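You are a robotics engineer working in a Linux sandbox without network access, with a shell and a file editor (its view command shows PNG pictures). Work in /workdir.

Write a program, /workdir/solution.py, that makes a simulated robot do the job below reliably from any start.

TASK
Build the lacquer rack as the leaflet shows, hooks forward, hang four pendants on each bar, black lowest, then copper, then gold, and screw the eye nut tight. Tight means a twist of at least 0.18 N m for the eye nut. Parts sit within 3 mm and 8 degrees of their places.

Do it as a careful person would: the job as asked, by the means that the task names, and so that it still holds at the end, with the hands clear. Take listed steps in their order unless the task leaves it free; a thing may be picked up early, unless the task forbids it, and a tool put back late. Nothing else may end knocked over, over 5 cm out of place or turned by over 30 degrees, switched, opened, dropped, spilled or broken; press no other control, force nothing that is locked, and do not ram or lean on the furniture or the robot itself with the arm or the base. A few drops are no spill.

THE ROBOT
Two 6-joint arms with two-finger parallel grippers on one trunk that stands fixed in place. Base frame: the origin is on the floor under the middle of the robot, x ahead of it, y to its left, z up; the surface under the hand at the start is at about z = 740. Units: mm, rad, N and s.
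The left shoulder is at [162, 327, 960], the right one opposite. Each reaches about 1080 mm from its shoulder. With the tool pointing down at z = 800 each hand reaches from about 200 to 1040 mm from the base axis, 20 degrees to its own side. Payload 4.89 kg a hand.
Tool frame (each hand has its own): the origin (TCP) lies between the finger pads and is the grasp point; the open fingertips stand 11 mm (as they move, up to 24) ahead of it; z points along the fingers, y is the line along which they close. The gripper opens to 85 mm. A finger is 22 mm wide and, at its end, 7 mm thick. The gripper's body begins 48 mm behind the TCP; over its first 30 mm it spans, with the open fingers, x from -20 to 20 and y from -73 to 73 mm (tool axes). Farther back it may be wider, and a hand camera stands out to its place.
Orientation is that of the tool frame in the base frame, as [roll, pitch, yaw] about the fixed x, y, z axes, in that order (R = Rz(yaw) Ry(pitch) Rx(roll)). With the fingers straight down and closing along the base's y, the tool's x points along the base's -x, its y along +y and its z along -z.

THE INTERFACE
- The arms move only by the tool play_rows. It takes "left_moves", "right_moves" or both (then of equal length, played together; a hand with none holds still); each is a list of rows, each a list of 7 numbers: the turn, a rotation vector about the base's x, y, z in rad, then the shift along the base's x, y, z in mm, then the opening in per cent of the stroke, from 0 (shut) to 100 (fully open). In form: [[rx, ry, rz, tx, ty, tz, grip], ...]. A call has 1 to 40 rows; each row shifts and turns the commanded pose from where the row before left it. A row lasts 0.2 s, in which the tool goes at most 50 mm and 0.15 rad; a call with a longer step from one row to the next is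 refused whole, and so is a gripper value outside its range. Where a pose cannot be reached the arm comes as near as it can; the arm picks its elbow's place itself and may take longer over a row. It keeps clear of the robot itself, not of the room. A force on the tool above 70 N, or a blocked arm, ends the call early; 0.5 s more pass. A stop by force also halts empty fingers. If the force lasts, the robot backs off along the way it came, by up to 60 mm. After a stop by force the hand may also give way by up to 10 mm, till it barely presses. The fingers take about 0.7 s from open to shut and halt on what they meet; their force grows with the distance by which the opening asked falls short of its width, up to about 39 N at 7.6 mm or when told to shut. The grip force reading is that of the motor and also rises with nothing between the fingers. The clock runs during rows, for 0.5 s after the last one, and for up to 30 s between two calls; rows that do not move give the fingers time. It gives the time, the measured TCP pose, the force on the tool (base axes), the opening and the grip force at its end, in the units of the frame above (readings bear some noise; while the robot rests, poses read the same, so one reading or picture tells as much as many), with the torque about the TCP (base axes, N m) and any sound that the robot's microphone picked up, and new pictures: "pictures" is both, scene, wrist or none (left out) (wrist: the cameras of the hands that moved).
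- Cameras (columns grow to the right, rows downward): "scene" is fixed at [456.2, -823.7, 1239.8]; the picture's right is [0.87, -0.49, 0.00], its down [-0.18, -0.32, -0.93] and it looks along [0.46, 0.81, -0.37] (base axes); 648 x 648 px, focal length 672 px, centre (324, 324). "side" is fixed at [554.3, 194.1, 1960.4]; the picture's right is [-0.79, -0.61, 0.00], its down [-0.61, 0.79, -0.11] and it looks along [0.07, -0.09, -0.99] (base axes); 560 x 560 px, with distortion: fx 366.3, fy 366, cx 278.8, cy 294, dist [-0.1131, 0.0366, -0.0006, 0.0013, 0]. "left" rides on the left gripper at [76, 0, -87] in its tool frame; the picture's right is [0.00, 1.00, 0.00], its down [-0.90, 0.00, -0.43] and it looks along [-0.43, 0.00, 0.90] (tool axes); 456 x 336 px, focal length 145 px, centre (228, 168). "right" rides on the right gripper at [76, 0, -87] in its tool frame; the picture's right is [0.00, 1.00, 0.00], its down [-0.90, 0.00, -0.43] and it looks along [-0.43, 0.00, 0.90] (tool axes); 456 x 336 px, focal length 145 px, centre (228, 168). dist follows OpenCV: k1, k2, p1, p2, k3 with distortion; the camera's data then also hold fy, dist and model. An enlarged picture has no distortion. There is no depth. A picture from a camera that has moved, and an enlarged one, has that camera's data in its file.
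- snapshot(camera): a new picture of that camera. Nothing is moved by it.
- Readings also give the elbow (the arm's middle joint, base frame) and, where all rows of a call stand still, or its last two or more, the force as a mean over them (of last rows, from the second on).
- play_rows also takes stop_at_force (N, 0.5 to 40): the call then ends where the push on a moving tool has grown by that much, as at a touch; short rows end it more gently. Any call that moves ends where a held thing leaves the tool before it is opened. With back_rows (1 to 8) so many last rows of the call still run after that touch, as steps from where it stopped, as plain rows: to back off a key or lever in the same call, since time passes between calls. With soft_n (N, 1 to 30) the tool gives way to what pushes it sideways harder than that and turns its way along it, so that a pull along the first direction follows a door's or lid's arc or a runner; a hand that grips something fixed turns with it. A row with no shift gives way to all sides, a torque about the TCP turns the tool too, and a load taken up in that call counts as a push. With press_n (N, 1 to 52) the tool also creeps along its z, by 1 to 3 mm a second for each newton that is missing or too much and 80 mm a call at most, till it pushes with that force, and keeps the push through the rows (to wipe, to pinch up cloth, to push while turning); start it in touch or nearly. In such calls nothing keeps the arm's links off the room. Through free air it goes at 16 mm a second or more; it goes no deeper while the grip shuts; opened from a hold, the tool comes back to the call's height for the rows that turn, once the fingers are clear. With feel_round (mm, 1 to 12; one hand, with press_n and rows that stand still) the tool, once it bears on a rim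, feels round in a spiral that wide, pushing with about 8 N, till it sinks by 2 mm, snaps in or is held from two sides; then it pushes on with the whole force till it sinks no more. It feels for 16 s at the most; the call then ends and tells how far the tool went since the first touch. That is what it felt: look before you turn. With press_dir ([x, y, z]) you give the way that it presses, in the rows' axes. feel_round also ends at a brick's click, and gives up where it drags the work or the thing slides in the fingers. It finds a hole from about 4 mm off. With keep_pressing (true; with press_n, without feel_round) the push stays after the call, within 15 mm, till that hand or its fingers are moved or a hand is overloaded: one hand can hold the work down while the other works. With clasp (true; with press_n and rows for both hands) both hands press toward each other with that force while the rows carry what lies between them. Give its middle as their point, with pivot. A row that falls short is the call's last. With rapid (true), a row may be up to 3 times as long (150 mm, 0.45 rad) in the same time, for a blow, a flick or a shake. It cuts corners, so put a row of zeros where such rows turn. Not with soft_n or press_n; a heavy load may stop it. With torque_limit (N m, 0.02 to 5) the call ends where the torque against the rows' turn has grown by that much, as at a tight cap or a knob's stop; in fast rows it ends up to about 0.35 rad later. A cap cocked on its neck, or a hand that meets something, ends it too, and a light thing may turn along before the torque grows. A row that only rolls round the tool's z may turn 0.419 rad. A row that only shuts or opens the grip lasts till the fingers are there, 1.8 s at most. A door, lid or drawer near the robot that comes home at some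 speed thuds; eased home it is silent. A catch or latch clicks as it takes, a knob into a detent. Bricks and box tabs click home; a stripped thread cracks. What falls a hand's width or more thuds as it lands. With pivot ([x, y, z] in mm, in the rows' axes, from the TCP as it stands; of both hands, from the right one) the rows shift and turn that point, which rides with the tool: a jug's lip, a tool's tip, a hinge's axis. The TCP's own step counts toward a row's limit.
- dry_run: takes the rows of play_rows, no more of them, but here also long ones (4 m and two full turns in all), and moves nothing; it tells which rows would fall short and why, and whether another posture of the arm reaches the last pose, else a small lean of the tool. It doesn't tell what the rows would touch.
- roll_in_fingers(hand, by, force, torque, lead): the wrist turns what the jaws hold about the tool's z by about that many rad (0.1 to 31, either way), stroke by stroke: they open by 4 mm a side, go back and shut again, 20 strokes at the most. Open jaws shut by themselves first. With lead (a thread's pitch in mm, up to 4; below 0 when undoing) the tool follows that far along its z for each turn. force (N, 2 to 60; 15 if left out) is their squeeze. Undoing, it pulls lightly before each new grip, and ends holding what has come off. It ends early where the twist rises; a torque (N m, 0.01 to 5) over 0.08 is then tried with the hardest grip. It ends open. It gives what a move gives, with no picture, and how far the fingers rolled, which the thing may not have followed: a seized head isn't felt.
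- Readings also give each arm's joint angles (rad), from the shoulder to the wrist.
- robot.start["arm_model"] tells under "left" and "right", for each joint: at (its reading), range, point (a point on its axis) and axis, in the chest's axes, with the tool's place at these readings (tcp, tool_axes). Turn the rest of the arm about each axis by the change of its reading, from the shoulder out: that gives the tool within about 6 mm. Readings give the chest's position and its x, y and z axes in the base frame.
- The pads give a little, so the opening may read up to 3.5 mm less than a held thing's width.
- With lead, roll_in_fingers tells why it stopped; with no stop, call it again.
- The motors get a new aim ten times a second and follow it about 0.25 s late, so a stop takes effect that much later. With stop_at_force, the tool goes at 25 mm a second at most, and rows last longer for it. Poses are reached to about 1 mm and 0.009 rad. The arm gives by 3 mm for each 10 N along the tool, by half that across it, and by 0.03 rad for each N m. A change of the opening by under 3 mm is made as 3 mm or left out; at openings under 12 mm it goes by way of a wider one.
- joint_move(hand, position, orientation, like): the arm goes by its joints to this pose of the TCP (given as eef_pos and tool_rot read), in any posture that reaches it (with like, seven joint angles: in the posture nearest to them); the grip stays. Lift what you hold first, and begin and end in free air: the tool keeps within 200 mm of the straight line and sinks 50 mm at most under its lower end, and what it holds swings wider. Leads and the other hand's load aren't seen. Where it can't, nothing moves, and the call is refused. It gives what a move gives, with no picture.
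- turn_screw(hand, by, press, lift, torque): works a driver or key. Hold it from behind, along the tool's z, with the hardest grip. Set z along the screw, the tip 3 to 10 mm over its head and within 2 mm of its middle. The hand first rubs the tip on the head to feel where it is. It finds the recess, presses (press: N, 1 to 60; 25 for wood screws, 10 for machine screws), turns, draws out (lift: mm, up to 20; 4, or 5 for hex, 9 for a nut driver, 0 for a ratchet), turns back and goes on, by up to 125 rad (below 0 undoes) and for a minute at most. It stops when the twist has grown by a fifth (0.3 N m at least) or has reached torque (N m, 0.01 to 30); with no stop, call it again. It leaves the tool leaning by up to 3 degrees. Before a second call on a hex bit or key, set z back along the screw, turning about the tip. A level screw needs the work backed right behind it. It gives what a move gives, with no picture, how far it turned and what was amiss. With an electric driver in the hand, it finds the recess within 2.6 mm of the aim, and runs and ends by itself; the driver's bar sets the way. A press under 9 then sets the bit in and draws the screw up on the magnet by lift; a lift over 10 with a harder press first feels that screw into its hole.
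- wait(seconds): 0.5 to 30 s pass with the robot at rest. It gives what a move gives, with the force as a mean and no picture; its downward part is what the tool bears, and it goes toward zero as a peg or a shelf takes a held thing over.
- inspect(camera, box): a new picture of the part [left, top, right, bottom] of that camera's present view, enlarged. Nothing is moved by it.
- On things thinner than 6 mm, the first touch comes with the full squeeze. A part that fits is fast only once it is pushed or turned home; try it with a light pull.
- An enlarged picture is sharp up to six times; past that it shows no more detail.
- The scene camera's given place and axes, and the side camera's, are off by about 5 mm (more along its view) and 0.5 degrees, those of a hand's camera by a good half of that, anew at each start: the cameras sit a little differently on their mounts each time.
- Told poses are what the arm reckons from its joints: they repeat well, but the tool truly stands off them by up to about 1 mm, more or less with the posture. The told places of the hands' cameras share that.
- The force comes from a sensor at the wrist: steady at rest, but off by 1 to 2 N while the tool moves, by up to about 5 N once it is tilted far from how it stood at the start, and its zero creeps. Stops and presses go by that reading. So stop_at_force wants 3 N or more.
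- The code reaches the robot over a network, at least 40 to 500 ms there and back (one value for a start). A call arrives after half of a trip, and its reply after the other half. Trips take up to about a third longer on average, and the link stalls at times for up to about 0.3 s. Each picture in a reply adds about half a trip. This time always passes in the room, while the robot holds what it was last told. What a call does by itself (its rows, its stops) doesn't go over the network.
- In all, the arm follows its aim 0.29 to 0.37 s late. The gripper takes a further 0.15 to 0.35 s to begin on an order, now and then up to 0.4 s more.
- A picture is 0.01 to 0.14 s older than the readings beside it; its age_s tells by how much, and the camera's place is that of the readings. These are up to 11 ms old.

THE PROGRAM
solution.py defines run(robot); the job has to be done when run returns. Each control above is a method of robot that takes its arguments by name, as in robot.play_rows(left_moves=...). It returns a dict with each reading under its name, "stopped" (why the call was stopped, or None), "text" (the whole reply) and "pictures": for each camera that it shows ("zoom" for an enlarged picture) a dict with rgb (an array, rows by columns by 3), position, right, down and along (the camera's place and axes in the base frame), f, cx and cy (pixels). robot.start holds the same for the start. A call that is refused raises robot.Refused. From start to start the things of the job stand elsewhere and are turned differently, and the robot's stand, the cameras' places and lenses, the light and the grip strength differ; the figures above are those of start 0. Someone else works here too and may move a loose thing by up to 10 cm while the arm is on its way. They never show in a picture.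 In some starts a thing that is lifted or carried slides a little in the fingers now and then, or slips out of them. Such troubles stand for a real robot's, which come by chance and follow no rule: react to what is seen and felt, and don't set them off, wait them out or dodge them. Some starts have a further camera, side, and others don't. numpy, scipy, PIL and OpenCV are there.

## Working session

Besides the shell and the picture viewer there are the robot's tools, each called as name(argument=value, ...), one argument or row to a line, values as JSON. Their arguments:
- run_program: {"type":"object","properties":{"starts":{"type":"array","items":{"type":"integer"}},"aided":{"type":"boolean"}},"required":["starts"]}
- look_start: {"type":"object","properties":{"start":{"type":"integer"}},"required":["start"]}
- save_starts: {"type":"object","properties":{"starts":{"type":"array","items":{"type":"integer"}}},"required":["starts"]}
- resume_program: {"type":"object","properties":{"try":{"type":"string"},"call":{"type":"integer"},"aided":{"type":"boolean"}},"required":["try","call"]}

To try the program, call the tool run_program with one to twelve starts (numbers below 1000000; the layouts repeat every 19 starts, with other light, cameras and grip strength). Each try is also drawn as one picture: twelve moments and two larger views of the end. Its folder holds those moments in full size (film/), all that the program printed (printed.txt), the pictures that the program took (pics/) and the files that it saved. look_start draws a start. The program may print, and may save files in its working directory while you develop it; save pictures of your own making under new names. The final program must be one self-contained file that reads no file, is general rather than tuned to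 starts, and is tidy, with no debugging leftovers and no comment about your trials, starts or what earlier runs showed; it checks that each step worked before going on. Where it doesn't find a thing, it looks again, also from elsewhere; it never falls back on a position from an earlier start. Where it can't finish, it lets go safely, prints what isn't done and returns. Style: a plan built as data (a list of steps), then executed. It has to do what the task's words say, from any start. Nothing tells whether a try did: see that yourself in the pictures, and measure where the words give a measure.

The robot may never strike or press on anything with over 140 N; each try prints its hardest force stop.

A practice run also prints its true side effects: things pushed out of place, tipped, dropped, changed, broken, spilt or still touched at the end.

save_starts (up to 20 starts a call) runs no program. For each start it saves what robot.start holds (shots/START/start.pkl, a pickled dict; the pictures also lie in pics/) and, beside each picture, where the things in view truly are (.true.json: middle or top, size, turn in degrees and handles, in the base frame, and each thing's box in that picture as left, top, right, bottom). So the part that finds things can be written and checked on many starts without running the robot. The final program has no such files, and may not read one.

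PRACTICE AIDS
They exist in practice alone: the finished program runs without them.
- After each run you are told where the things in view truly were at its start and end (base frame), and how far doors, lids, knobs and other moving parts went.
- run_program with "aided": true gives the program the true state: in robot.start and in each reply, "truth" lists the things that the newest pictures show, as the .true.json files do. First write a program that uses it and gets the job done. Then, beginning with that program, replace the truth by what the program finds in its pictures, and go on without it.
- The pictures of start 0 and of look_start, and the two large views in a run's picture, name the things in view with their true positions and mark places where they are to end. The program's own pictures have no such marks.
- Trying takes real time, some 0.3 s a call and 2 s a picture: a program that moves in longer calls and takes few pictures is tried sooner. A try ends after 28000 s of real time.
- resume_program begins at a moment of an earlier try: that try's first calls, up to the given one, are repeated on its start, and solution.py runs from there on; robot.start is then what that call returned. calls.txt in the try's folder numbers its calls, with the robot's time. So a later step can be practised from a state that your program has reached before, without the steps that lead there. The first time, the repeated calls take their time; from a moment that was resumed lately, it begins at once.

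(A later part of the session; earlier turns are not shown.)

```bash
cd /workdir && cat dev/src/50_world.py dev/src/55_space.py
```

```text
# ---------------------------------------------------------------- what is on the bench

KIT = (("foot", "slate", 1), ("bar", "green", 3), ("sleeve", "white", 3), ("nut", "gold", 1),
       ("pendant", "black", 4), ("pendant", "copper", 4), ("pendant", "gold", 4))
GOOD_MATCH, FAIR_MATCH, POOR_MATCH = 0.6, 0.5, 0.35
SITE_A, SITE_B, SITE_C = 255, 470, 30
FLOOR, LEVELS = BENCH[::3, ::3], np.arange(0, 330, 3 * CELL)
# What the work needs of the bench round the foot and round a stand, each in its own frame.
WORK_AREA = box((-50, 105), (-150, 150), (0, 60))
STAND_AREA = box((-125, 125), (-55, 55), (0, 20))


@dataclass(eq=False)
class Thing:
    kind: str
    colour: str
    pose: Pose
    seat: Pose = None   # its place in the foot's frame, once it is a part of the rack
    sure: bool = True   # false from when a hand goes for it till it is seen again

    @property
    def shape(self):
        return SHAPES[self.kind]

    @property
    def middle(self):
        return self.pose @ self.shape.pieces[0].middle

    @property
    def name(self):
        return f"{self.colour} pendant" if self.kind == "pendant" else self.kind


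def overlap(a, b):
    return (np.linalg.norm(a.pose.p - b.pose.p) < 300
            and a.shape.distance(a.pose.inverse() @ (b.pose @ b.shape.skin), 1.0) < -1.0)


def carve(views, things):
    """Which cells of the space over the floor plan the clutter may fill.

    It ends where a view sees through to bare wood or to a known thing. It is tall only where the views agree
    on its colour, or where it is broad and reaches out of the pictures."""
    skins = np.vstack([thing.pose @ thing.shape.skin for thing in things] + [np.zeros((0, 3))])
    size = (*FLOOR.shape[:2], len(LEVELS))
    solid, seen = np.ones(size, bool), np.zeros(size, np.uint8)
    from_above, from_anywhere = np.full((2, *size, 4), -9, np.float16)
    for view in views:
        known = view.depths(skins)
        clear = cv2.medianBlur(((view.likeness("wood") > 0.4) | (known > 0)).astype(np.float32), 3)
        clear, known = cv2.erode(clear, np.ones((3, 3), np.uint8)), cv2.dilate(known, np.ones((3, 3), np.uint8))
        hues = cv2.erode(np.dstack([view.tint[..., :2], -view.tint[..., :2]]), np.ones((5, 5), np.uint8))
        for layer, level in enumerate(LEVELS):
            (pixels, shown), rays = view.shows(FLOOR + level * Z), FLOOR + level * Z - view.camera.p
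            depth, steep, hidden = np.linalg.norm(rays, axis=-1), unit(rays)[..., 2] < -0.55, sample(known, np.rint(pixels))
            shown &= (steep | (level < 200)) & ((hidden == 0) | (depth < hidden + 25))
            solid[shown, layer] &= sample(clear, pixels[shown]) < 0.5
            for bounds, chosen in ((from_above, shown & steep), (from_anywhere, shown)):
                bounds[chosen, layer] = np.maximum(bounds[chosen, layer], sample(hues, pixels[chosen]))
            seen[:, :, layer] += shown & steep
    clash_above, clash = ((bounds[..., :2] + bounds[..., 2:]).max(-1) > 0.2 for bounds in (from_above, from_anywhere))
    tops = solid[..., :1] * solid * (LEVELS + LEVELS[1])
    agreed = (tops * np.logical_and.accumulate(solid & ((seen >= 2) & ~clash | (LEVELS < 70)), 2)).max(2)
    unseen = (tops * ~np.logical_or.accumulate(clash_above & (LEVELS > 110), 2)).max(2)
    broad = ndimage.grey_opening(unseen * (unseen > 115), 11, mode="nearest")
    return solid & (LEVELS < np.maximum(agreed, broad)[..., None])


class World:
    """The things of the job, the clutter round them and the free bench between."""

    def __init__(self):
        self.things, self.lost, self.clutter = [], [], np.zeros((0, 3))
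        self.bench = self.elbow_room = None   # maps of the bench: where it is, and how far it is free of clutter
        self.decoys = {}                      # maps of the clutter that has the colour of a part

    def all(self, kind):
        return [thing for thing in self.things if thing.kind == kind]

    @property
    def is_read(self):
        return len(self.all("foot")) == 1 and len(self.all("stand")) == 2

    @property
    def foot(self):
        return self.all("foot")[0]

    @property
    def rack(self):
        return [thing for thing in self.things if thing.seat]

    @property
    def loose(self):
        return [thing for thing in self.things if not thing.seat and thing.kind not in ("foot", "stand")]

    def lacking(self):
        return [(kind, colour) for kind, colour, count in KIT if sum(thing.colour == colour for thing in self.all(kind)) < count]

    def slots(self):
        return [stand.pose @ Pose((x, 0, SLOT_HEIGHT)) for stand in self.all("stand") for x in SLOTS]

    def in_slot(self, thing):
        return thing.kind == "pendant" and any(np.linalg.norm(slot.p - thing.pose.p) < 8 for slot in self.slots())

    def free_round(self, points):
        """How far the bench is free of clutter round each point."""
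        return ndimage.map_coordinates(self.elbow_room, ((points - FLOOR[0, 0])[:, :2] / (3 * CELL)).T, order=0)

    @property
    def site(self):
        """Where the rack is built: before the stands, where both hands reach its top. The foot keeps its heading."""
        if self.foot.seat:
            return self.foot.pose
        x, y, _ = np.mean([stand.pose.p for stand in self.all("stand")], 0)
        middle = vec(max(x - SITE_A, SITE_B) - SITE_C * self.foot.pose.R[0, 0], np.clip(y, -130, 130), TABLE)
        sites = [Pose(middle + (dx, dy, 0), self.foot.pose.R) for dx in (0, 20, 40) for dy in (0, -30, 30)]
        return max(sites, key=lambda site: min(self.free_round(site @ WORK_AREA).min(), 15))

    @property
    def work_space(self):
        """The room that the rack needs at its site, and the foot on its way there."""
        return Shape([self.site @ WORK_AREA, np.vstack([pose @ (PLATE * (1, 1, 3)) for pose in (self.foot.pose, self.site)])])

    def shift_rack(self, pose):
        """Gives the foot a new pose, and all that sits on it too."""
        change = pose @ self.foot.pose.inverse()
        for thing in {self.foot, *self.rack}:
            thing.pose = change @ thing.pose

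    def around(self, thing):
        """The shapes and poses of the things that may hide a thing."""
        return [(other.shape, other.pose) for other in self.things
                if other is not thing and np.linalg.norm(other.pose.p[:2] - thing.pose.p[:2]) < 260]

    def is_new(self, thing):
        return all(np.linalg.norm(other.middle - thing.middle) > 14 for other in self.all(thing.kind))

    def settle(self, thing):
        """Lays a thing that is nearly at rest onto the bench or the foot's plate, and lifts any other out of them."""
        level = levelled(thing.kind, thing.pose)
        corners, level_corners = thing.pose @ thing.shape.corners, level @ thing.shape.corners
        on_plate = self.foot.shape.coloured[0].distance(self.foot.pose.inverse() @ vec(*thing.middle[:2], TABLE + 8)) < 0
        ground = TABLE + PLATE_TOP * on_plate
        is_level = np.abs(level_corners - corners)[:, 2].max() < 3 or thing.kind == "nut"
        if is_level and abs(level_corners[:, 2].min() - ground) < 5:
            thing.pose = level + (ground - level_corners[:, 2].min()) * Z
        else:
            thing.pose = thing.pose + max(0.0, TABLE - corners[:, 2].min()) * Z

    def read(self, views):
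        """Finds the things as they are laid out."""
        wood = ndimage.binary_opening(top_view(views, ["wood"], 0) > 0.5, np.ones((9, 9)))
        self.bench = ndimage.binary_closing(np.logical_or.accumulate(wood, 0), np.ones((1, 61)), border_value=1)
        stands = search(views, "stocked stand", "brown", self.bench, 4, (), RESTS["stocked stand"])[:2]
        self.things = [Thing("stand", "brown", stand.pose) for stand in stands if stand.score > GOOD_MATCH]
        self.things += [Thing("pendant", colour, slot) for slot in self.slots() if (colour := pendant_colour(views, slot))]
        for kind, colour, count in KIT:
            for found in search(views, kind, colour, self.bench, 4 * count, (), RESTS[kind][:1]) if kind != "pendant" else ():
                thing = Thing(kind, colour, levelled(kind, found.pose))
                if found.match > GOOD_MATCH and (kind, colour) in self.lacking() and not any(overlap(other, thing) for other in self.things):
                    self.things.append(thing)
        self.map_clutter(views)
        cluttered = ndimage.zoom(self.elbow_room, 3, order=0)[:len(BENCH), :BENCH.shape[1]] < 10
        self.decoys = {colour: cluttered & ndimage.binary_dilation(top_view(views, shades(colour)[-1], 8) > 0.2, iterations=4)
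                       for _, colour, _ in KIT}

    def map_clutter(self, views):
        area = ndimage.binary_erosion(self.bench[::3, ::3], iterations=2, border_value=1)
        solid = carve(views, self.things) & area[..., None]
        self.elbow_room = ndimage.distance_transform_edt(area & ~solid[..., 0]) * 3 * CELL
        solid = ndimage.maximum_filter(solid, (2, 2, 1))
        cells = np.argwhere(solid & ~ndimage.binary_erosion(solid, border_value=1))
        self.clutter = FLOOR[0, 0] + cells * 3 * CELL - (CELL, CELL, 0)

    def confirms(self, views, thing):
        """Whether the views of a survey show a thing in its place."""
        free = resting_freedoms(thing.kind, thing.pose, 1.5)
        found = fit(thing.shape, thing.colour, thing.pose, nearest_views(views, thing.middle), free, self.around(thing))
        return thing.sure and found.match > 0.45

    def follow_foot(self, views):
        """Finds the foot again, with all that sits on it, if it has been moved."""
        if not self.confirms(views, self.foot):
            for found in search(views, "foot", "slate", self.bench, 3, (), RESTS["foot"])[:1]:
                about = found.pose.R[:, 0] @ self.foot.pose.R[:, 0] < 0
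                self.shift_rack(found.pose @ Pose(50 * X, turn(Z, 180)) if about else found.pose)
        self.foot.sure = True

    def review(self, views):
        """Counts the loose things as lost whose places are in doubt."""
        gone = [thing for thing in self.loose if not (thing.sure if thing.kind == "pendant" else self.confirms(views, thing))]
        self.things, self.lost = [thing for thing in self.things if thing not in gone], gone + self.lost

    def unexplained(self, colour):
        """The bench without the places that are known to have a colour."""
        known = [within(thing.middle, 14) for thing in self.things if thing.colour == colour]
        return self.bench & ~np.any([self.decoys[colour], *known], 0)

    def identify(self, views, suspect):
        """Enters a thing of a suspect's kind as it lies, if close views show one round it."""
        kind, colour, others = suspect.kind, suspect.colour, self.around(suspect)
        found = search_fallen(views, kind, colour, self.unexplained(colour) & within(suspect.middle, 120), others)
        found.append(best_spin(views, kind, colour, suspect.pose, resting_freedoms(kind, suspect.pose, 2.0, True), others))
        found = [one for one in found if lies_free(kind, one.pose, others)]
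        for slot in self.slots() if kind == "pendant" else ():
            if np.linalg.norm(slot.p - suspect.middle) < 90 and self.is_new(Thing(kind, colour, slot)):
                found.append(best_spin(views, kind, colour, slot, slot_freedoms(slot), others))
        for one in sorted(found, key=lambda one: -one.score):
            if one.match >= FAIR_MATCH and one.worst >= 0.25 and self.is_new(thing := Thing(kind, colour, one.pose)):
                self.settle(thing)
                self.things.append(thing)
                return True
        return False

    def suspects(self, views, kind, colour):
        """Things that the views of a survey hint at, or that were lost, the likeliest first."""
        others = [(thing.shape, thing.pose) for thing in self.things]
        found = search(views, kind, colour, self.unexplained(colour), 3, others, RESTS[kind])
        poses = [slot for slot in self.slots() if kind == "pendant" and pendant_colour(views, slot) == colour]
        poses += [one.pose for one in found if one.match > GOOD_MATCH]
        for thing in self.lost:
            if (thing.kind, thing.colour) == (kind, colour):
                poses.append(thing.pose + min(0.0, TABLE + 5 - (thing.pose @ thing.shape.corners)[:, 2].min()) * Z)
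        poses += [self.foot.pose @ Pose(30 * X) @ RESTS[kind][0].pose] + [one.pose for one in found if one.match <= GOOD_MATCH]
        return [thing for pose in poses if self.is_new(thing := Thing(kind, colour, pose))][:7]


# ---------------------------------------------------------------- keeping clear

TRAVEL_ROOM = 15.0
BLOCKED = -100.0
ROW_SHIFT, ROW_TURN = 45.0, 0.125

# Places of the right hand (x, y, z, yaw, lean, roll); the left one mirrors them. The first is also where they wait.
LOOKOUTS = ((500, -410, 1050, 0, 0, 0), (510, -160, 1050, 0, 0, 0), (680, -190, 1050, 75, 45, 0),
            (730, -160, 1050, 0, 0, 0), (720, -430, 1050, 0, 0, 0), (880, -430, 1080, 0, 20, -140),
            (860, -170, 1080, 15, 20, -140))
LOOKOUT_SHIFTS = ((0, 0, 0), (-45, -35, 10), (-20, 25, 25))


def lookout(hand, place, shift=(0, 0, 0)):
    x, y, z, yaw, lean, roll = place
    mirror = -SIDE[hand]
    return Pose((vec(x, y, z) + shift) * (1, mirror, 1), tool(mirror * yaw, lean, mirror * roll))


def home(hand):
    return lookout(hand, LOOKOUTS[0])


def link_balls(hand, pose):
    """Middles and radii of balls that enclose the arm from the elbow to the gripper, or None out of reach."""
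    posture = arm_posture(hand, pose)
    if posture is None:
        return None
    (elbow, forearm, knee, wrist), along = posture[1], pose.R[:, 2]
    side, step = unit(knee - forearm), unit(wrist - knee)
    rods = [(elbow + 7 * side, forearm + 7 * side, 14, 60), (forearm - 16 * side, knee + 6 * side, 8, 48),
            (knee - 8 * step, wrist + 8 * step, 6, 48), (wrist - 16 * along, wrist + 66 * along, 5, 46)]
    return (np.vstack([np.linspace(a, b, count) for a, b, count, _ in rods]),
            np.concatenate([np.full(count, radius) for *_, count, radius in rods]))


def chart(hand, pose):
    """A tool pose as place, lean and yaw. Straight lines in these numbers keep the wrist within its range."""
    axis = np.cross(-Z, pose.R[:, 2])
    lean = unit(axis + 1e-12) * math.atan2(np.linalg.norm(axis), -pose.R[2, 2])
    yaw = heading(-Rotation.from_rotvec(-lean).apply(pose.R[:, 0]))
    posture = arm_posture(hand, pose, slack=0.15)
    unwound = -SIDE[hand] * np.degrees(posture[0][0] - posture[0][5]) if posture else 0.0
    return np.r_[pose.p, lean[:2], np.radians(unwound + wrap(yaw - unwound))]


def unchart(place):
    return Pose(place[:3], Rotation.from_rotvec(np.r_[place[3:5], 0]).as_matrix() @ tool(np.degrees(place[5])))


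def rows_between(a, b):
    return np.maximum(np.linalg.norm((b - a)[..., :3], axis=-1) / ROW_SHIFT, np.linalg.norm((b - a)[..., 3:], axis=-1) / ROW_TURN)


@dataclass
class Load:
    """A shape that rides with the tool."""
    shape: Shape
    pose: Pose


class Space:
    """What one arm has to keep clear of: the bench, all on it and the other arm."""

    def __init__(self, world, hand, other_pose, without=None, extra=()):
        balls, radii = link_balls(OTHER[hand], other_pose)
        spokes = np.vstack([np.eye(3), -np.eye(3)])[:, None] * (radii[:, None] + 30)
        clouds = [world.clutter, (balls + spokes).reshape(-1, 3), other_pose @ (1.3 * hand_shape(85).corners), *extra]
        clouds += [thing.pose @ thing.shape.skin for thing in world.things if thing is not without]
        points = np.vstack(clouds)
        self.hand, self.points = hand, points[np.argsort(points[:, 0])]
        self.tall = cKDTree(thin_out(points[points[:, 2] > TABLE + 30], 8.0))

    def distance(self, shape, pose, limit):
        corners = pose @ shape.corners
        low, high = corners.min(0) - limit, corners.max(0) + limit
        near = self.points[slice(*np.searchsorted(self.points[:, 0], (low[0], high[0])))]
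        near = near[(near[:, 1] > low[1]) & (near[:, 1] < high[1]) & (near[:, 2] > low[2]) & (near[:, 2] < high[2])]
        return shape.distance((near - pose.p) @ pose.R, limit)

    def room(self, pose, gap, load=None, limit=TRAVEL_ROOM):
        """How near arm, hand and load come to anything, up to a limit. Fingers and load may come near the bench."""
        links = link_balls(self.hand, pose)
        if links is None:
            return BLOCKED
        (balls, radii), hand = links, hand_shape(round(gap))
        corners, fingers = pose @ hand.corners, hand.corners[:, 2] > -30
        x, y, _ = np.vstack([corners, balls[14:] - radii[14:, None] * X]).T
        if corners[fingers, 2].min() < TABLE + 0.5 or ((x < TRUNK_FRONT) & (np.abs(y) < TRUNK_SIDE)).any():
            return BLOCKED
        room = min(limit, corners[~fingers, 2].min() - TABLE, (balls[:, 2] - radii).min() - TABLE - 10,
                   (self.tall.query(balls, distance_upper_bound=120)[0] - radii).min() - 8)
        room = self.distance(hand, pose, room)
        return self.distance(load.shape, pose @ load.pose, room) if load else room

    def along(self, poses, gap):
        """The least room of the empty hand on the straight stretches through some poses."""
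        room = TRAVEL_ROOM
        for a, b in zip(poses, poses[1:]):
            for share in np.linspace(1, 0, int(np.linalg.norm(b.p - a.p) / 25) + 2):
                room = self.room(Pose(a.p + share * (b.p - a.p), a.R), gap, limit=room)
                if room <= 0:
                    return room
        return room

    def route(self, start, goal, gap, load, margin):
        """The poses at the corners of the quickest way to a goal that keeps a margin, or None."""
        @functools.lru_cache(maxsize=None)
        def room(place):
            return self.room(unchart(np.array(place)), gap, load, margin)

        def passable(a, b):
            need = max(min(room(a), room(b)) - 1.5, -3)
            count = int(3 * rows_between(np.array(a), np.array(b))) + 1
            order = sorted(range(1, count), key=lambda i: -(i & -i))
            return all(room(tuple(np.add(a, np.subtract(b, a) * i / count))) >= need for i in order)

        def exits(place):
            back, inwards = -unchart(place).R[:, 2], unit((ARM_BASE[self.hand] - place[:3]) * (1, 1, 0))
            rises = [0, 35, 80, 140] + [rise for rise in vec(1030, 1090) - place[2] if rise > 160 or 0 < rise < 70]
            shifts = [rise * Z for rise in rises] + [70 * back, 160 * back, 100 * inwards + 50 * Z, 200 * inwards + 120 * Z]
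            return [place + np.r_[shift, 0, 0, 0] for shift in shifts]

        a, b = chart(self.hand, start), chart(self.hand, goal)
        ways_out, ways_in = exits(a), exits(b)
        stops = [np.r_[u[:3] + rise * Z, v[3:]] for u, v in ((a, b), (b, a)) for rise in (35, 90)]
        stops += [np.r_[x, SIDE[self.hand] * y, z, turned_to] for x in (380, 560, 740) for y in (-100, 120, 330)
                  for z in (930, 1080) for turned_to in (a[3:], b[3:], (a + b)[3:] / 2)]
        places = np.array([b, *ways_in, *ways_out, *stops])
        first_out, to_go = 1 + len(ways_in), rows_between(places, b)
        queue = [(rows_between(a, places[i]) + to_go[i], i, [tuple(a)]) for i in range(first_out, first_out + len(ways_out))]
        heapq.heapify(queue)
        reached = set()
        while queue:
            cost, i, way = heapq.heappop(queue)
            place = tuple(places[i])
            if i in reached or i and room(place) < margin or not passable(way[-1], place):
                continue
            way = way + [place] * (place != way[-1])
            if i == 0:
                return [unchart(np.array(place)) for place in way[1:]] or [goal]
            reached.add(i)
            costs = cost - to_go[i] + rows_between(places[i], places) + 1.5 + to_go
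            for j in set(range(i >= first_out, len(places))) - reached:
                heapq.heappush(queue, (costs[j], j, way))
        return None
```

```bash
cd /workdir && cat dev/src/60_moves.py dev/src/70_arm.py
```

```text
# ---------------------------------------------------------------- grips and moves

APPROACH = 75.0
LEAST_ROOM = 1.5
STEEP_ENOUGH = -0.5   # the upward part of the fingers' direction, at most
FINISHED_RACK = Piece(box((-10, 35), (-140, 140), (0, POST_TOP))).skin(8.0)


@dataclass(eq=False)
class Grip:
    pose: Pose       # the tool in the thing's frame
    width: float     # of the thing between the pads, or None where it will turn as the fingers shut
    opening: float   # on the way in and out
    cost: float = 0.0
    sink: float = 0.0   # how much lower the fingertips feel for what the thing lies on


def grip_at(point, rotation, behind_tips, width, opening, cost=0.0, aside=0.0):
    """A grip that has a point of the thing some way behind the fingertips."""
    in_tool = vec(aside, 0, fingertip(width or 20) - behind_tips)
    return Grip(Pose(point - rotation @ in_tool, rotation), width, opening, cost)


def pinches():
    """Grips from any side on the nut as it lies; across the ring they stay above it."""
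    lying = RESTS["nut"][0].pose
    grips = []
    for yaw, lean, roll in itertools.product(range(0, 360, 15), (0, 25, 33, 38, 42, 52), (0, 180)):
        askew, R = abs(wrap(2 * yaw)) / 2, tool(yaw, lean, roll)
        lowest = max(3 * math.cos(math.radians(lean)) + 8 * math.sin(math.radians(lean)), 9 if lean == 0 else 0)
        point = lying @ vec(0, 0, 5.5)
        point[2] = max(point[2], lowest + (14 if askew > 40 else 3))
        grip = grip_at(point, R, 9 if lean == 0 else 3, None, 38 if askew < 20 else 46, askew / 10 + lean / 25)
        grips.append(Grip(lying.inverse() @ grip.pose, grip.width, grip.opening, grip.cost))
    return grips


def disc_grip(spin, lean, roll, cost):
    """A grip across a pendant that stands; `lean` is from its face."""
    return grip_at((0, 0, 0), turn(X, spin) @ tool(180, lean, roll), 4.5, 50, 60, cost, 6 if roll else -6)


def rim_grip(spin, lean, roll, cost):
    """A grip across a pendant that lies flat, with the lowest corners of the pads."""
    corner = 0 if lean == 90 else -11 * math.cos(math.radians(roll))
    grip = grip_at(turn(X, spin) @ (0.7, 0, 1), turn(X, spin) @ tool(180, lean, roll), 0, 50, 60, cost, corner)
    return replace(grip, sink=6.0)


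ROLLS = (0, 180)
# For each kind: the grips that can fit it to the rack, then those that can bring it to where the former work.
GRIPS = {
    "foot": [[grip_at((0, 0, 70), tool(yaw, lean), 10, width, 36, width - 8 + (lean - 40) / 4)
              for yaw, width in ((90, 8), (-90, 8), (0, 16), (180, 16)) for lean in (40, 48)]],
    "sleeve": [[grip_at((0, 0, 36), tool(0, lean, roll), depth, 26, 42, cost)
                for lean, roll, depth, cost in ((40, 0, 10, 0), (48, 0, 10, 2), (54, 180, 10, 4), (48, 0, 3, 5), (56, 0, 4, 5))],
               [grip_at((0, 0, 36), tool(0, lean, roll), 6 - (lean == 70), 26, 38, abs(wrap(4 * lean)) / 80)
                for lean in (0, 20, 40, 54, 70, 90) for roll in ROLLS]],
    "bar": [[grip_at((0, 0, 14.5), tool(yaw, 40), 6.5, 22, 38) for yaw in (90, -90)],
            [grip_at((0, 0, 12), tool(yaw, lean, roll), 4.5 if lean else 9, 22, 36, lean / 20)
             for yaw in (90, -90) for lean in (0, 20, 40) for roll in ROLLS] +
            [grip_at((18, y, 9.5), tool(180, lean), 0, 5, 21, 5 + abs(lean - 35) / 4) for y in HOOKS[:2] for lean in (25, 35, 42)],
            [grip_at((17, y, 8.5), tool(180, lean, roll), 0, 5, 21) for y in HOOKS[:2] for lean in (135, 142) for roll in ROLLS]],
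    "pendant": [[disc_grip(0, *how) for how in ((15, 0, 0), (24, 0, 3), (8, 0, 4), (17, 180, 5), (6, 180, 6), (-8, 180, 7))] +
                [disc_grip(spin, lean, 0, 6 + abs(spin) / 10) for spin in (-24, -12, 12, 24) for lean in (15, 24)] +
                [rim_grip(spin, lean, 0, 6 + abs(spin) / 10 + (60 - lean) / 10) for spin in (0, -20, 20) for lean in (60, 50)],
                [disc_grip(spin, lean, roll, 1 + roll / 90) for spin in range(0, 360, 10)
                 for lean, roll in ((15, 0), (24, 0), (40, 0), (60, 0), (10, 180))] +
                [rim_grip(spin, lean, roll, 2 + (90 - lean) / 10) for spin in range(0, 360, 20)
                 for lean, roll in ((90, 0), (70, 0), (70, 180), (52, 0))]],
    "nut": [[grip_at((0, 0, 4.5), tool(90), 0, 26, 44)],
            [grip_at((0, 0, 5), tool(0, 65.6, 180), 4, 26, 46), grip_at((0, 0, 5), tool(0, 56.6), 4, 26, 46, 2)] +
            [grip_at((0, 0, 4 + lean / 6), tool(90, lean, roll), 0, 26, 44, lean / 20) for lean in (0, 20, 40) for roll in ROLLS],
            pinches()],
}
LIFT = {"pendant": 55.0, "foot": 12.0}
MOST_TIP = {"nut": 13.0, "pendant": 65.0}   # how far from a rest a thing may be let go, and still fall into it


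def backed(pose, distance):
    return pose + -distance * pose.R[:, 2]


def suits(kind, grip, R):
    """Whether the fingers come from above, with a grip on a thing that is turned so."""
    return any((R @ twin.R @ grip.pose.R)[2, 2] <= STEEP_ENOUGH for twin in TWINS[kind])


def way_in(kind, seat):
    """The poses through which a thing comes to its seat in the rack."""
    if kind == "pendant":
        hole = ((75, 15), (44, 14.5), (33, 13), (21, 4), (20.5, -2.5))
        return [seat @ Pose(vec(forward, 0, height - EYE_HEIGHT) - HUNG) for forward, height in hole]
    return [seat + (LIFT["foot"] if kind == "foot" else TABLE + STUD_TOP + 4 - seat.p[2]) * Z, seat]


def way_out(kind, pose):
    """Where the hand goes when it has let go of a thing in the rack."""
    if kind == "pendant":
        return pose + (20 * Z - 50 * unit(pose.R[:, 2] * (1, 1, 0)))
    return backed(pose, APPROACH)


@dataclass(eq=False)
class Move:
    thing: Thing
    hand: str
    grip: Grip
    twin: Pose           # the turn of the thing's frame that the grip refers to
    score: float
    target: Pose = None  # where the thing is to go
    origin: Pose = None  # where it was gripped
    held: Pose = None    # the thing in the tool's frame, once it is gripped


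def strain(hand, pose):
    """A cost for postures near the arm's limits."""
    joints = arm_posture(hand, pose)[0]
    return 3 * ramp(np.minimum(joints - JOINT_LOW, JOINT_HIGH - joints), 0.5, 0).max()


class Planner:
    """Chooses hand, grip and target for one thing."""

    def __init__(self, world, thing, rack_finished=False):
        self.world, self.thing, self.kind, self.site = world, thing, thing.kind, world.site
        extra = [self.site @ FINISHED_RACK] * rack_finished
        self.spaces = {hand: Space(world, hand, home(OTHER[hand]), thing, extra) for hand in HANDS}

    def later(self):
        return Planner(self.world, self.thing, rack_finished=True)

    def pick_room(self, hand, grip, pose):
        """The room for gripping the thing at a pose, or for leaving it there."""
        at, space = pose @ grip.pose, self.spaces[hand]
        if at.R[2, 2] > STEEP_ENOUGH:
            return BLOCKED
        room = space.room(at, grip.width or 20)
        if room >= LEAST_ROOM:
            room = min(room, space.along([backed(at, APPROACH), at], grip.opening))
        if room >= LEAST_ROOM:
            room = space.room(at + LIFT.get(self.kind, 20) * Z, grip.width or 20, limit=room)
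        return room

    def picks(self, grips, pose):
        for hand, grip, twin in itertools.product(HANDS, grips, TWINS[self.kind]):
            room = self.pick_room(hand, grip, pose @ twin)
            if room >= LEAST_ROOM:
                score = min(room, 12) - grip.cost - strain(hand, pose @ twin @ grip.pose)
                yield Move(self.thing, hand, grip, twin, score - (SIDE[hand] * pose.p[1] < 0))

    def best_picks(self, grips):
        return sorted(self.picks(grips, self.thing.pose), key=lambda move: -move.score)

    def seatings(self, hand, grip, seat):
        """Scores and poses of the ways to bring the thing to its seat with a grip."""
        space = self.spaces[hand]
        for twin in SPINS if self.kind in ("sleeve", "nut") else SPINS[:1]:
            sliding = [self.thing.pose + LIFT["foot"] * Z] if self.kind == "foot" else []
            poses = [pose @ twin @ grip.pose for pose in sliding + way_in(self.kind, seat)]
            room = space.along(poses, grip.width)
            if room >= LEAST_ROOM:
                room = min(room, space.along([way_out(self.kind, poses[-1]), poses[-1]], grip.opening))
            if room >= LEAST_ROOM:
                facing = abs(wrap(np.degrees(chart(hand, poses[0])[5])))
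                yield min(room, 12) - max(strain(hand, pose) for pose in poses) - facing / 60, seat @ twin

    def direct(self, seat):
        """The best move that takes the thing from where it is to its seat, or None."""
        moves, seatings = [], {}
        for move in self.best_picks(GRIPS[self.kind][0]):
            key = move.hand, move.grip
            if key not in seatings:
                seatings[key] = max(self.seatings(move.hand, move.grip, seat), key=lambda pair: pair[0], default=None)
                if seatings[key]:
                    score, target = seatings[key]
                    way = np.linalg.norm((target.p - self.thing.pose.p)[:2])
                    moves.append(replace(move, score=move.score + score - way / 80, target=target))
        return max(moves, key=lambda move: move.score, default=None)

    def free_places(self, lie, avoid):
        """Poses on free bench that the work doesn't need, for the thing as it is turned in `lie`, the nearest first."""
        taken = [thing.pose @ thing.shape.skin for thing in self.world.things if thing is not self.thing]
        taken += [stand.pose @ Piece(STAND_AREA).skin(8.0) for stand in self.world.all("stand")]
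        taken += [piece.skin(8.0) for piece in self.world.work_space.pieces]
        taken = np.vstack(taken + [thing.pose.p + Piece(turned((100, 0), (100, 9))).skin(8.0) for thing in avoid])
        away = cKDTree(thin_out(taken[:, :2], 5.0)).query(FLOOR[..., :2], distance_upper_bound=100)[0]
        away = np.minimum(away, self.world.elbow_room - 20)
        outline_ = thin_out((self.thing.shape.skin @ lie.T)[:, :2], 10.0)
        middles = FLOOR[::4, ::4][away[::4, ::4] > 30]
        places = []
        for yaw in range(0, 360, 30):
            cells = (middles[:, None, :2] + outline_ @ turn(Z, yaw)[:2, :2].T - FLOOR[0, 0, :2]) / (3 * CELL)
            room = ndimage.map_coordinates(away, np.moveaxis(cells, -1, 0), order=0).min(1)
            cost = np.linalg.norm(middles - self.thing.pose.p, axis=1) + abs(wrap(yaw)) / 3 - 4 * np.minimum(room, 50)
            places += [(c, Pose(middle, turn(Z, yaw) @ lie)) for c, middle, r in zip(cost, middles, room) if r > 24]
        return [pose for _, pose in sorted(places, key=lambda pair: pair[0])]

    def resting(self, pose, grip=None):
        """The pose raised or lowered till the thing, or else a finger, comes down on the bench."""
        lowest = (pose @ self.thing.shape.corners)[:, 2].min()
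        if grip:
            lowest = min(lowest, (pose @ grip.pose @ hand_shape(round(grip.width or 20)).corners)[:, 2].min() - 1)
        return pose + (TABLE - lowest) * Z

    @functools.lru_cache(maxsize=None)
    def fits(self, hand, grip):
        """Whether a hand can bring the thing to the rack with a grip."""
        return self.kind != "bar" or any(self.seatings(hand, grip, self.site @ Pose((PLATE_TOP + SLEEVE_LENGTH) * Z)))

    def handy(self, pose, level=0, allowance=0.0):
        """Whether a grip of a level will work well on the thing at a pose, however far the rack has grown."""
        picks = self.later.picks([grip for grip in GRIPS[self.kind][level] if suits(self.kind, grip, pose.R)], pose)
        return any(pick.score + pick.grip.cost * allowance > 8 and (level or self.fits(pick.hand, pick.grip)) for pick in picks)

    def lies(self, move, level):
        """The turns in which a move can leave the thing for a grip of a level, each with the turn that it then takes."""
        rests = [levelled(self.kind, self.thing.pose @ move.twin).R]
        for rest, twin in itertools.product(RESTS[self.kind], TWINS[self.kind][:2]):
            if rest.level and not any(angle((rest.pose @ twin).R[2], R[2]) < 20 for R in rests):
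                rests.append((rest.pose @ twin).R)
        for rest in rests:
            along = rest @ move.grip.pose.R[:, 2]
            lie = turn(np.cross(along, -Z) + 1e-9, np.clip(angle(along, -Z) - 45, 0, MOST_TIP.get(self.kind, 0))) @ rest
            if (lie @ move.grip.pose.R)[2, 2] <= STEEP_ENOUGH and any(suits(self.kind, grip, rest) for grip in GRIPS[self.kind][level]):
                yield lie, rest

    def relocation(self, level, avoid=()):
        """A move with grips of a level to a free place, far from some things, where the level before works; or None."""
        picks = self.best_picks(GRIPS[self.kind][level])
        for move in [move for move in picks if move in [other for other in picks if other.hand == move.hand][:3]]:
            for lie, rest in self.lies(move, level - 1):
                allowance = not any(suits(self.kind, grip, rest) and grip.cost < 4 for grip in GRIPS[self.kind][level - 1])
                for place in self.free_places(lie, avoid)[:1500]:
                    target = self.resting(place, move.grip)
                    if arm_posture(move.hand, target @ move.grip.pose, slack=-0.2) is None:
                        continue
                    settled = self.resting(Pose(target.p, target.R @ lie.T @ rest))
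                    if self.pick_room(move.hand, move.grip, target) >= 7 and self.handy(settled, level - 1, allowance):
                        return replace(move, target=target)
        return None


# ---------------------------------------------------------------- the arms in motion

STROKE = 85.0
FINE_PIXEL, COARSE_PIXEL = 0.3, 0.42   # mm; the shapes aren't known any better, least of all a pendant's toothed rim


class Trouble(Exception):
    """A step didn't go as it should; it is tried again after a new look."""


class Arm:
    """One arm with its gripper and camera."""

    def __init__(self, robot, hand, readings):
        self.robot, self.hand, self.readings = robot, hand, readings
        self.lens = robot.start["pictures"][hand]
        self.opening, self.mount, self.calibration, self.bench = STROKE, NOMINAL_MOUNT, 0.0, None

    @property
    def pose(self):
        turned_by = Rotation.from_euler("xyz", self.readings[f"{self.hand}_tool_rot"])
        return Pose(self.readings[f"{self.hand}_eef_pos"], turned_by.as_matrix())

    @property
    def gap(self):
        return self.readings[f"{self.hand}_finger_gap"]

    def call(self, control, **arguments):
        """Runs a control of the robot and tells why it stopped, if it did."""
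        try:
            reply = getattr(self.robot, control)(**arguments)
        except self.robot.Refused as refusal:
            raise Trouble(f"{control} was refused: {refusal}") from None
        self.readings.update(reply)
        if any(words in (reply["stopped"] or "") for words in ("left the tool", "blocked")):
            raise Trouble(reply["stopped"])
        return reply["stopped"]

    def row(self, step=np.zeros(6)):
        return [*map(float, step[3:]), *map(float, step[:3]), min(100.0, 100 * self.opening / STROKE)]

    def rows(self, poses, pace=1.0, pause=True):
        """Rows that lead through poses on straight stretches."""
        rows, here = [], self.pose
        for pose in poses:
            a, b = chart(self.hand, here), chart(self.hand, pose)
            for place in np.linspace(a, b, int(rows_between(a, b) / pace) + 2)[1:]:
                rows.append(self.row(here.step_to(unchart(place))))
                here = unchart(place)
            rows += [self.row()] * pause
        return rows

    def play(self, rows, **options):
        for first in range(0, len(rows), 40):
            if stopped := self.call("play_rows", **{f"{self.hand}_moves": rows[first:first + 40]}, **options):
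                return stopped
        return None

    def go(self, poses, pace=1.0):
        """Moves through free air."""
        for way in poses, poses[-1:]:
            if stopped := self.play(self.rows(way, pace)):
                raise Trouble(f"the {self.hand} hand didn't get there: {stopped}")
            if np.linalg.norm(self.pose.p - poses[-1].p) < 8:
                return
        raise Trouble(f"the {self.hand} hand doesn't reach that far")

    def feel(self, poses, force, pace=0.25):
        """Moves gently, up to a touch."""
        return self.play(self.rows(poses, pace, pause=False), stop_at_force=force)

    def press(self, force, **options):
        """Creeps on till the tool pushes with a force."""
        return self.play([self.row()] * 5, press_n=force, **options)

    def set_opening(self, opening):
        self.opening = opening
        self.play([self.row()])

    def enlarge(self, box_):
        return self.robot.inspect(camera=self.hand, box=[int(round(edge)) for edge in box_])["pictures"]["zoom"]

    def view(self, box_):
        return View(self.enlarge(box_), self.pose @ self.mount, self.pose, self.gap, self.bench)

    def look(self, points, margin=12.0, pixel=FINE_PIXEL):
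        """A view that is enlarged round some points."""
        local = (self.pose @ self.mount).inverse() @ points
        depth = np.maximum(local[:, 2:], 20)
        pixels = np.vstack([(local[:, :2] + side * margin) / depth for side in (-1, 1)])
        pixels = np.clip(pixels * self.lens["f"] + (self.lens["cx"], self.lens["cy"]), 0, PICTURE_SIZE)
        finest = min(6.0, np.median(depth) / pixel / self.lens["f"])
        size = PICTURE_SIZE * min(1.0, max(1 / finest, *(np.ptp(pixels, axis=0) / PICTURE_SIZE)))
        corner = np.clip((pixels.min(0) + pixels.max(0) - size) / 2, 0, PICTURE_SIZE - size)
        return self.view([*corner, *(corner + size)])

    def look_at(self, thing, margin):
        return self.look(thing.pose @ thing.shape.corners, margin, COARSE_PIXEL if thing.kind == "pendant" else FINE_PIXEL)

    def calibrate(self):
        """Finds the camera's place on the hand; the fingers must be open."""
        mount, quality = calibrate_mount(self.enlarge((114, 140, 342, 308)))
        if quality > self.calibration:
            self.mount, self.calibration = mount, quality
```

```bash
cd /workdir && sed -n 1,260p dev/src/80_job.py
```

```text
# ---------------------------------------------------------------- the job

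TIGHT = 0.28
TRIES = 12
# How far a thing may be from its seat and still count as seated, in the form of `freedoms`.
PLAY = {"sleeve": dict(x=1.5, y=1.5, z=1.5), "bar": dict(x=0.7, y=0.7, z=1.5, rx=1, rz=1),
        "pendant": dict(x=1.5, y=1.5, z=2.5, rx=2, ry=3, rz=4), "nut": dict(x=0.7, y=0.7, z=3)}


class Job:
    """Carries out the steps of the plan."""

    def __init__(self, robot):
        readings = dict(robot.start)
        self.arms = {hand: Arm(robot, hand, readings) for hand in HANDS}
        self.world, self.surveys = World(), 0
        self.carrying = None   # the move whose thing is in a hand
        self.begun = {}        # kind and colour for each seat to which a thing has been taken
        self.tight = False

    # ------------------------------------------------ getting about

    def space(self, hand, without=None):
        return Space(self.world, hand, self.arms[OTHER[hand]].pose, without)

    def travel(self, arm, goal, opening=None, first=(), move=None):
        """Takes a free way to a pose after some fixed first poses, with the thing of a move in the hand or empty."""
        gap = arm.gap if opening is None else opening
        load = move and Load(move.thing.shape, move.held)
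        space, start = self.space(arm.hand, move and move.thing), (arm.pose, *first)[-1]
        way = space.route(start, goal, gap, load, TRAVEL_ROOM) or space.route(start, goal, gap, load, TRAVEL_ROOM / 3)
        if way is None:
            raise Trouble(f"there is no free way for the {arm.hand} hand")
        if opening is not None:
            arm.opening = opening
        arm.go([*first, *way])

    def park(self, hand):
        if np.linalg.norm(self.arms[hand].pose.p - home(hand).p) > 15:
            self.travel(self.arms[hand], home(hand))

    def move_both(self, poses):
        rows = {hand: self.arms[hand].rows([poses[hand]]) for hand in HANDS}
        length = max(map(len, rows.values()))
        moves = {f"{hand}_moves": rows[hand] + [self.arms[hand].row()] * (length - len(rows[hand])) for hand in HANDS}
        if stopped := self.arms["left"].call("play_rows", **moves):
            raise Trouble(f"the hands didn't get to their lookouts: {stopped}")

    # ------------------------------------------------ looking

    def survey(self):
        """Views of the whole bench by both hands, from other places each time."""
        shift = LOOKOUT_SHIFTS[self.surveys % len(LOOKOUT_SHIFTS)]
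        self.surveys += 1
        views = {hand: [] for hand in HANDS}
        for arm in self.arms.values():
            arm.opening = STROKE
        for place in LOOKOUTS:
            self.move_both({hand: lookout(hand, place, shift) for hand in HANDS})
            for hand, arm in self.arms.items():
                if arm.calibration < 0.75:
                    arm.calibrate()
                views[hand].append(arm.view((85, 0, 370, 210)))
        for place in LOOKOUTS[-2], LOOKOUTS[0]:
            self.move_both({hand: lookout(hand, place) for hand in HANDS})
        for hand, arm in self.arms.items():
            arm.bench = bench_colour(views[hand])
            for view in views[hand]:
                view.camera, view.bench = view.hand_pose @ arm.mount, arm.bench
        return views["left"] + views["right"]

    def see_resting(self, arm, thing, spread=3.0):
        """Measures a thing that rests on the bench or in its slot, and tells whether it is there."""
        in_slot = self.world.in_slot(thing)
        free = slot_freedoms(thing.pose) if in_slot else resting_freedoms(thing.kind, thing.pose, spread)
        view = arm.look_at(thing, 10 + 2 * spread)
        found = fit(thing.shape, thing.colour, thing.pose, [view], free, self.world.around(thing))
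        if found.match >= FAIR_MATCH:
            thing.pose = levelled("nut", found.pose) if thing.kind == "nut" else found.pose
        return found.match >= (POOR_MATCH if in_slot else FAIR_MATCH)

    def see_held(self, move):
        """Measures where a thing sits between the fingers now; it may have slid."""
        arm, thing = self.arms[move.hand], move.thing
        if not self.holds(move):
            raise Trouble(f"the {thing.name} has left the fingers")
        thing.pose = arm.pose @ move.held
        free = freedoms(arm.pose.R, x=1.5, z=1.5, ry=2.5)
        if thing.kind in ROUND_AXIS:
            free = np.vstack([free, freedoms(thing.pose.R, **{"r" + ROUND_AXIS[thing.kind]: 3})])
        views = [arm.look_at(thing, 16)]
        measure = functools.partial(fit, thing.shape, thing.colour, thing.pose, views, others=self.world.around(thing))
        firm, slid = measure(free), measure(3 * free)
        found = slid if slid.match > firm.match + 0.06 else firm
        if found.match >= POOR_MATCH:
            thing.pose, move.held = found.pose, arm.pose.inverse() @ found.pose

    def see_post(self, arm, thing):
        """How far the post's top stands from where it is believed to be."""
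        foot = self.world.foot
        view = arm.look(foot.pose @ box((-8, 8), (-8, 8), (POST_TOP - 25, STUD_TOP)))
        others = [(other.shape, other.pose) for other in {thing, *self.world.rack} - {foot}]
        across = unit(np.cross(Z, foot.pose.p - view.camera.p))
        free = np.array([np.r_[1.5 * across, 0, 0, 0], np.r_[0.7 * Z, 0, 0, 0]])
        found = fit(SHAPES["post"], "steel", foot.pose, [view], free, others)
        return (found.pose.p - foot.pose.p) * (1, 1, 0) * (found.match > 0.25)

    def see_seated(self, thing, seat, views, least):
        """Enters a thing in the rack if the views show it at a seat, and takes it off if they show it gone."""
        pose = self.world.foot.pose @ seat
        fitter = functools.partial(best_spin, views, "nut", "gold", pose) if thing.kind == "nut" else \
            functools.partial(fit, thing.shape, thing.colour, pose, views)
        thing.pose = pose
        found = fitter(freedoms(pose.R, **PLAY[thing.kind]), self.world.around(thing))
        thing.sure = found.match >= least or bool(thing.seat) and found.count < 40
        thing.pose, thing.seat = (found.pose, seat) if thing.sure else (pose, None)
        return thing.sure

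    def examine(self, suspect):
        """Looks closely round a suspect from three sides, and enters the thing as it lies if it is there."""
        world, place = self.world, vec(*suspect.middle[:2], TABLE + 22)
        others, choices = world.around(suspect), {hand: [] for hand in HANDS}
        for hand in HANDS:
            space = Space(world, hand, home(OTHER[hand]))
            for yaw, lean, distance in itertools.product(range(-150, 151, 30), (0, 15, 35), (110, 180)):
                pose = backed(Pose(place, tool(yaw, lean)), distance)
                if space.room(pose, STROKE) >= TRAVEL_ROOM:
                    eye = (pose @ NOMINAL_MOUNT).p
                    hidden = np.any([shape.hides(at, eye, place + circle(15, count=6)) for shape, at in others] + [[False] * 6], 0)
                    choices[hand].append((60 * hidden.mean() + lean / 3 + distance / 8 + abs(yaw) / 20, eye - place, pose))
        hand = max(HANDS, key=lambda hand: sum(cost < 45 for cost, *_ in choices[hand]) + 0.01 * len(choices[hand]))
        arm, views = self.arms[hand], []
        self.park(OTHER[hand])
        for _ in range(3 if choices[hand] else 0):
            rays = [view.camera.p - place for view in views]
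            *_, pose = min(choices[hand], key=lambda choice: choice[0] - min([45] + [angle(choice[1], ray) for ray in rays]))
            self.travel(arm, pose, STROKE)
            views.append(arm.look(np.vstack([place + circle(85), suspect.pose @ suspect.shape.corners])))
        return world.identify(views, suspect)

    def measure_rack(self, spread=2.0):
        """Measures the foot and its post from both sides."""
        foot, whole, close = self.world.foot, [], []
        for hand in sorted(HANDS, key=lambda hand: np.linalg.norm(self.arms[hand].pose.p - foot.pose.p)):
            arm, top = self.arms[hand], foot.pose @ box((-8, 8), (-8, 8), (POST_TOP - 30, STUD_TOP))
            self.park(OTHER[hand])
            self.travel(arm, backed(Pose(top.mean(0) + 45 * Z, tool(-45 * SIDE[hand], 30)), 70), 60)
            whole.append(arm.look(foot.pose @ foot.shape.corners, 10 + 2 * spread))
            close.append(arm.look(top, 10 + 2 * spread))
        stack = [(thing.shape, thing.pose) for thing in self.world.rack if thing is not foot]
        found = fit(foot.shape, foot.colour, foot.pose, whole, freedoms(x=spread, y=spread, rz=spread / 2), stack)
        post = fit(SHAPES["post"], "steel", found.pose, close, freedoms(x=1, y=1), stack)
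        if found.match < 0.5:
            raise Trouble("the foot isn't where it should be")
        self.world.shift_rack(post.pose if post.match > 0.25 else found.pose)

    def view_rack(self):
        """A view of the whole rack by each hand, from the side."""
        foot, views = self.world.foot.pose, []
        for hand in HANDS:
            arm, space = self.arms[hand], Space(self.world, hand, home(OTHER[hand]))
            yaws = sorted(range(-30, 100, 10), key=lambda yaw: abs(yaw - 45) / 100 - abs(turn(Z, -SIDE[hand] * yaw)[:, 0] @ foot.R[:, 0]))
            poses = [Pose(foot.p + turn(Z, -SIDE[hand] * yaw) @ (-120, 0, 270), tool(-SIDE[hand] * yaw, 45)) for yaw in yaws]
            if pose := next((pose for pose in poses if space.room(pose, STROKE) >= TRAVEL_ROOM), None):
                self.park(OTHER[hand])
                self.travel(arm, pose, STROKE)
                views.append(arm.look(foot @ box((0, 20), (-140, 140), (PLATE_TOP, STUD_TOP))))
        return views

    def see_rack(self):
        """Looks at the seats where a thing may have come off, or on unchecked, and names what isn't there."""
        gone, views = [], self.view_rack() if self.begun else []
        for seat, (kind, colour) in self.begun.items():
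            known = next((thing for thing in self.world.rack if thing.seat is seat), None)
            if not known or kind == "pendant" or kind == "nut" and not self.tight:
                thing = known or Thing(kind, colour, seat)
                if not self.see_seated(thing, seat, views, FAIR_MATCH):
                    gone.append(thing.name)
                elif not known:
                    self.world.things.append(thing)
        return gone

    # ------------------------------------------------ picking up and putting down

    def holds(self, move):
        gap, width = self.arms[move.hand].gap, move.grip.width
        return abs(gap - width) < 3.5 if width else gap > 4

    def pick(self, move):
        arm, thing, grip = self.arms[move.hand], move.thing, move.grip
        self.park(OTHER[move.hand])
        thing.pose, thing.sure = thing.pose @ move.twin, False
        self.travel(arm, backed(thing.pose @ grip.pose, APPROACH), grip.opening)
        if not self.see_resting(arm, thing):
            raise Trouble(f"the {thing.name} isn't where it was")
        at = thing.pose @ grip.pose
        for way in [backed(at, APPROACH - 25), at], [at]:
            arm.feel(way + [at + -grip.sink * Z] * bool(grip.sink), 10)
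            if arrived := np.linalg.norm(arm.pose.p - at.p) < 2.5 + grip.sink:
                arm.set_opening(0)
                break
        if not arrived or not self.holds(move):
            arm.set_opening(grip.opening)
            arm.go([backed(at, APPROACH)], 0.5)
            raise Trouble(f"the fingers missed the {thing.name}" if arrived else f"something is in the way at the {thing.name}")
        move.held = grip.pose.inverse() + (at.p - arm.pose.p) @ at.R * (1, 0, 1)
        move.origin, self.carrying = thing.pose, move

    def carry(self, move, pose):
        arm = self.arms[move.hand]
        lift = max(0.0, move.origin.p[2] + LIFT.get(move.thing.kind, 20) - (arm.pose @ move.held).p[2])
        self.travel(arm, pose @ move.held.inverse(), first=[arm.pose + lift * Z] * bool(lift), move=move)

    def let_go(self, move):
        arm = self.arms[move.hand]
        move.thing.pose = arm.pose @ move.held
        arm.set_opening(move.grip.opening)
        self.carrying = None

    def set_down(self, move, pose):
        """Carries a thing to a pose on the bench or in a slot, and leaves it there."""
        arm, at = self.arms[move.hand], pose @ move.held.inverse()
        self.carry(move, pose + LIFT.get(move.thing.kind, 20) * Z)
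        arm.feel([at + -(1.0 + move.grip.sink) * Z], 10)
        if arm.pose.p[2] > at.p[2] + 8:
            arm.press(8, feel_round=4, press_dir=[0, 0, -1])
        arm.go([arm.pose + 0.7 * Z])
        self.let_go(move)
        arm.go([backed(arm.pose, APPROACH)])

    def relocate(self, move):
        arm, thing = self.arms[move.hand], move.thing
        self.pick(move)
        self.set_down(move, move.target)
        thing.pose = move.target
        self.world.settle(thing)
        thing.sure = thing.kind != "nut" and self.see_resting(arm, thing, 4)
        if not thing.sure:
            self.world.things.remove(thing)
            if not self.examine(thing):
                raise Trouble(f"the {thing.name} didn't stay where it was put")

    def bring_nearer(self, things):
        """Moves one of some things, or else what blocks it, to a free place where it is easier to take, if that can be done."""
        beside = [other for other in self.world.loose if not self.world.in_slot(other) and other not in things
                  and min(other.shape.distance(other.pose.inverse() @ thing.middle[None], 100) for thing in things) < 100]
        for group, avoid in ((things, ()), (beside, things)):
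            for level, thing in itertools.product((1, 2), group):
                if level < len(GRIPS[thing.kind]) and (move := Planner(self.world, thing).relocation(level, avoid)):
                    self.relocate(move)
                    return True
        return False

    # ------------------------------------------------ fitting things to the rack

    def aim(self, move, aside):
        """Brings a thing near the stud and measures both. Gives the tool's poses over the stud and at the seat."""
        over, seat = way_in(move.thing.kind, move.target)
```

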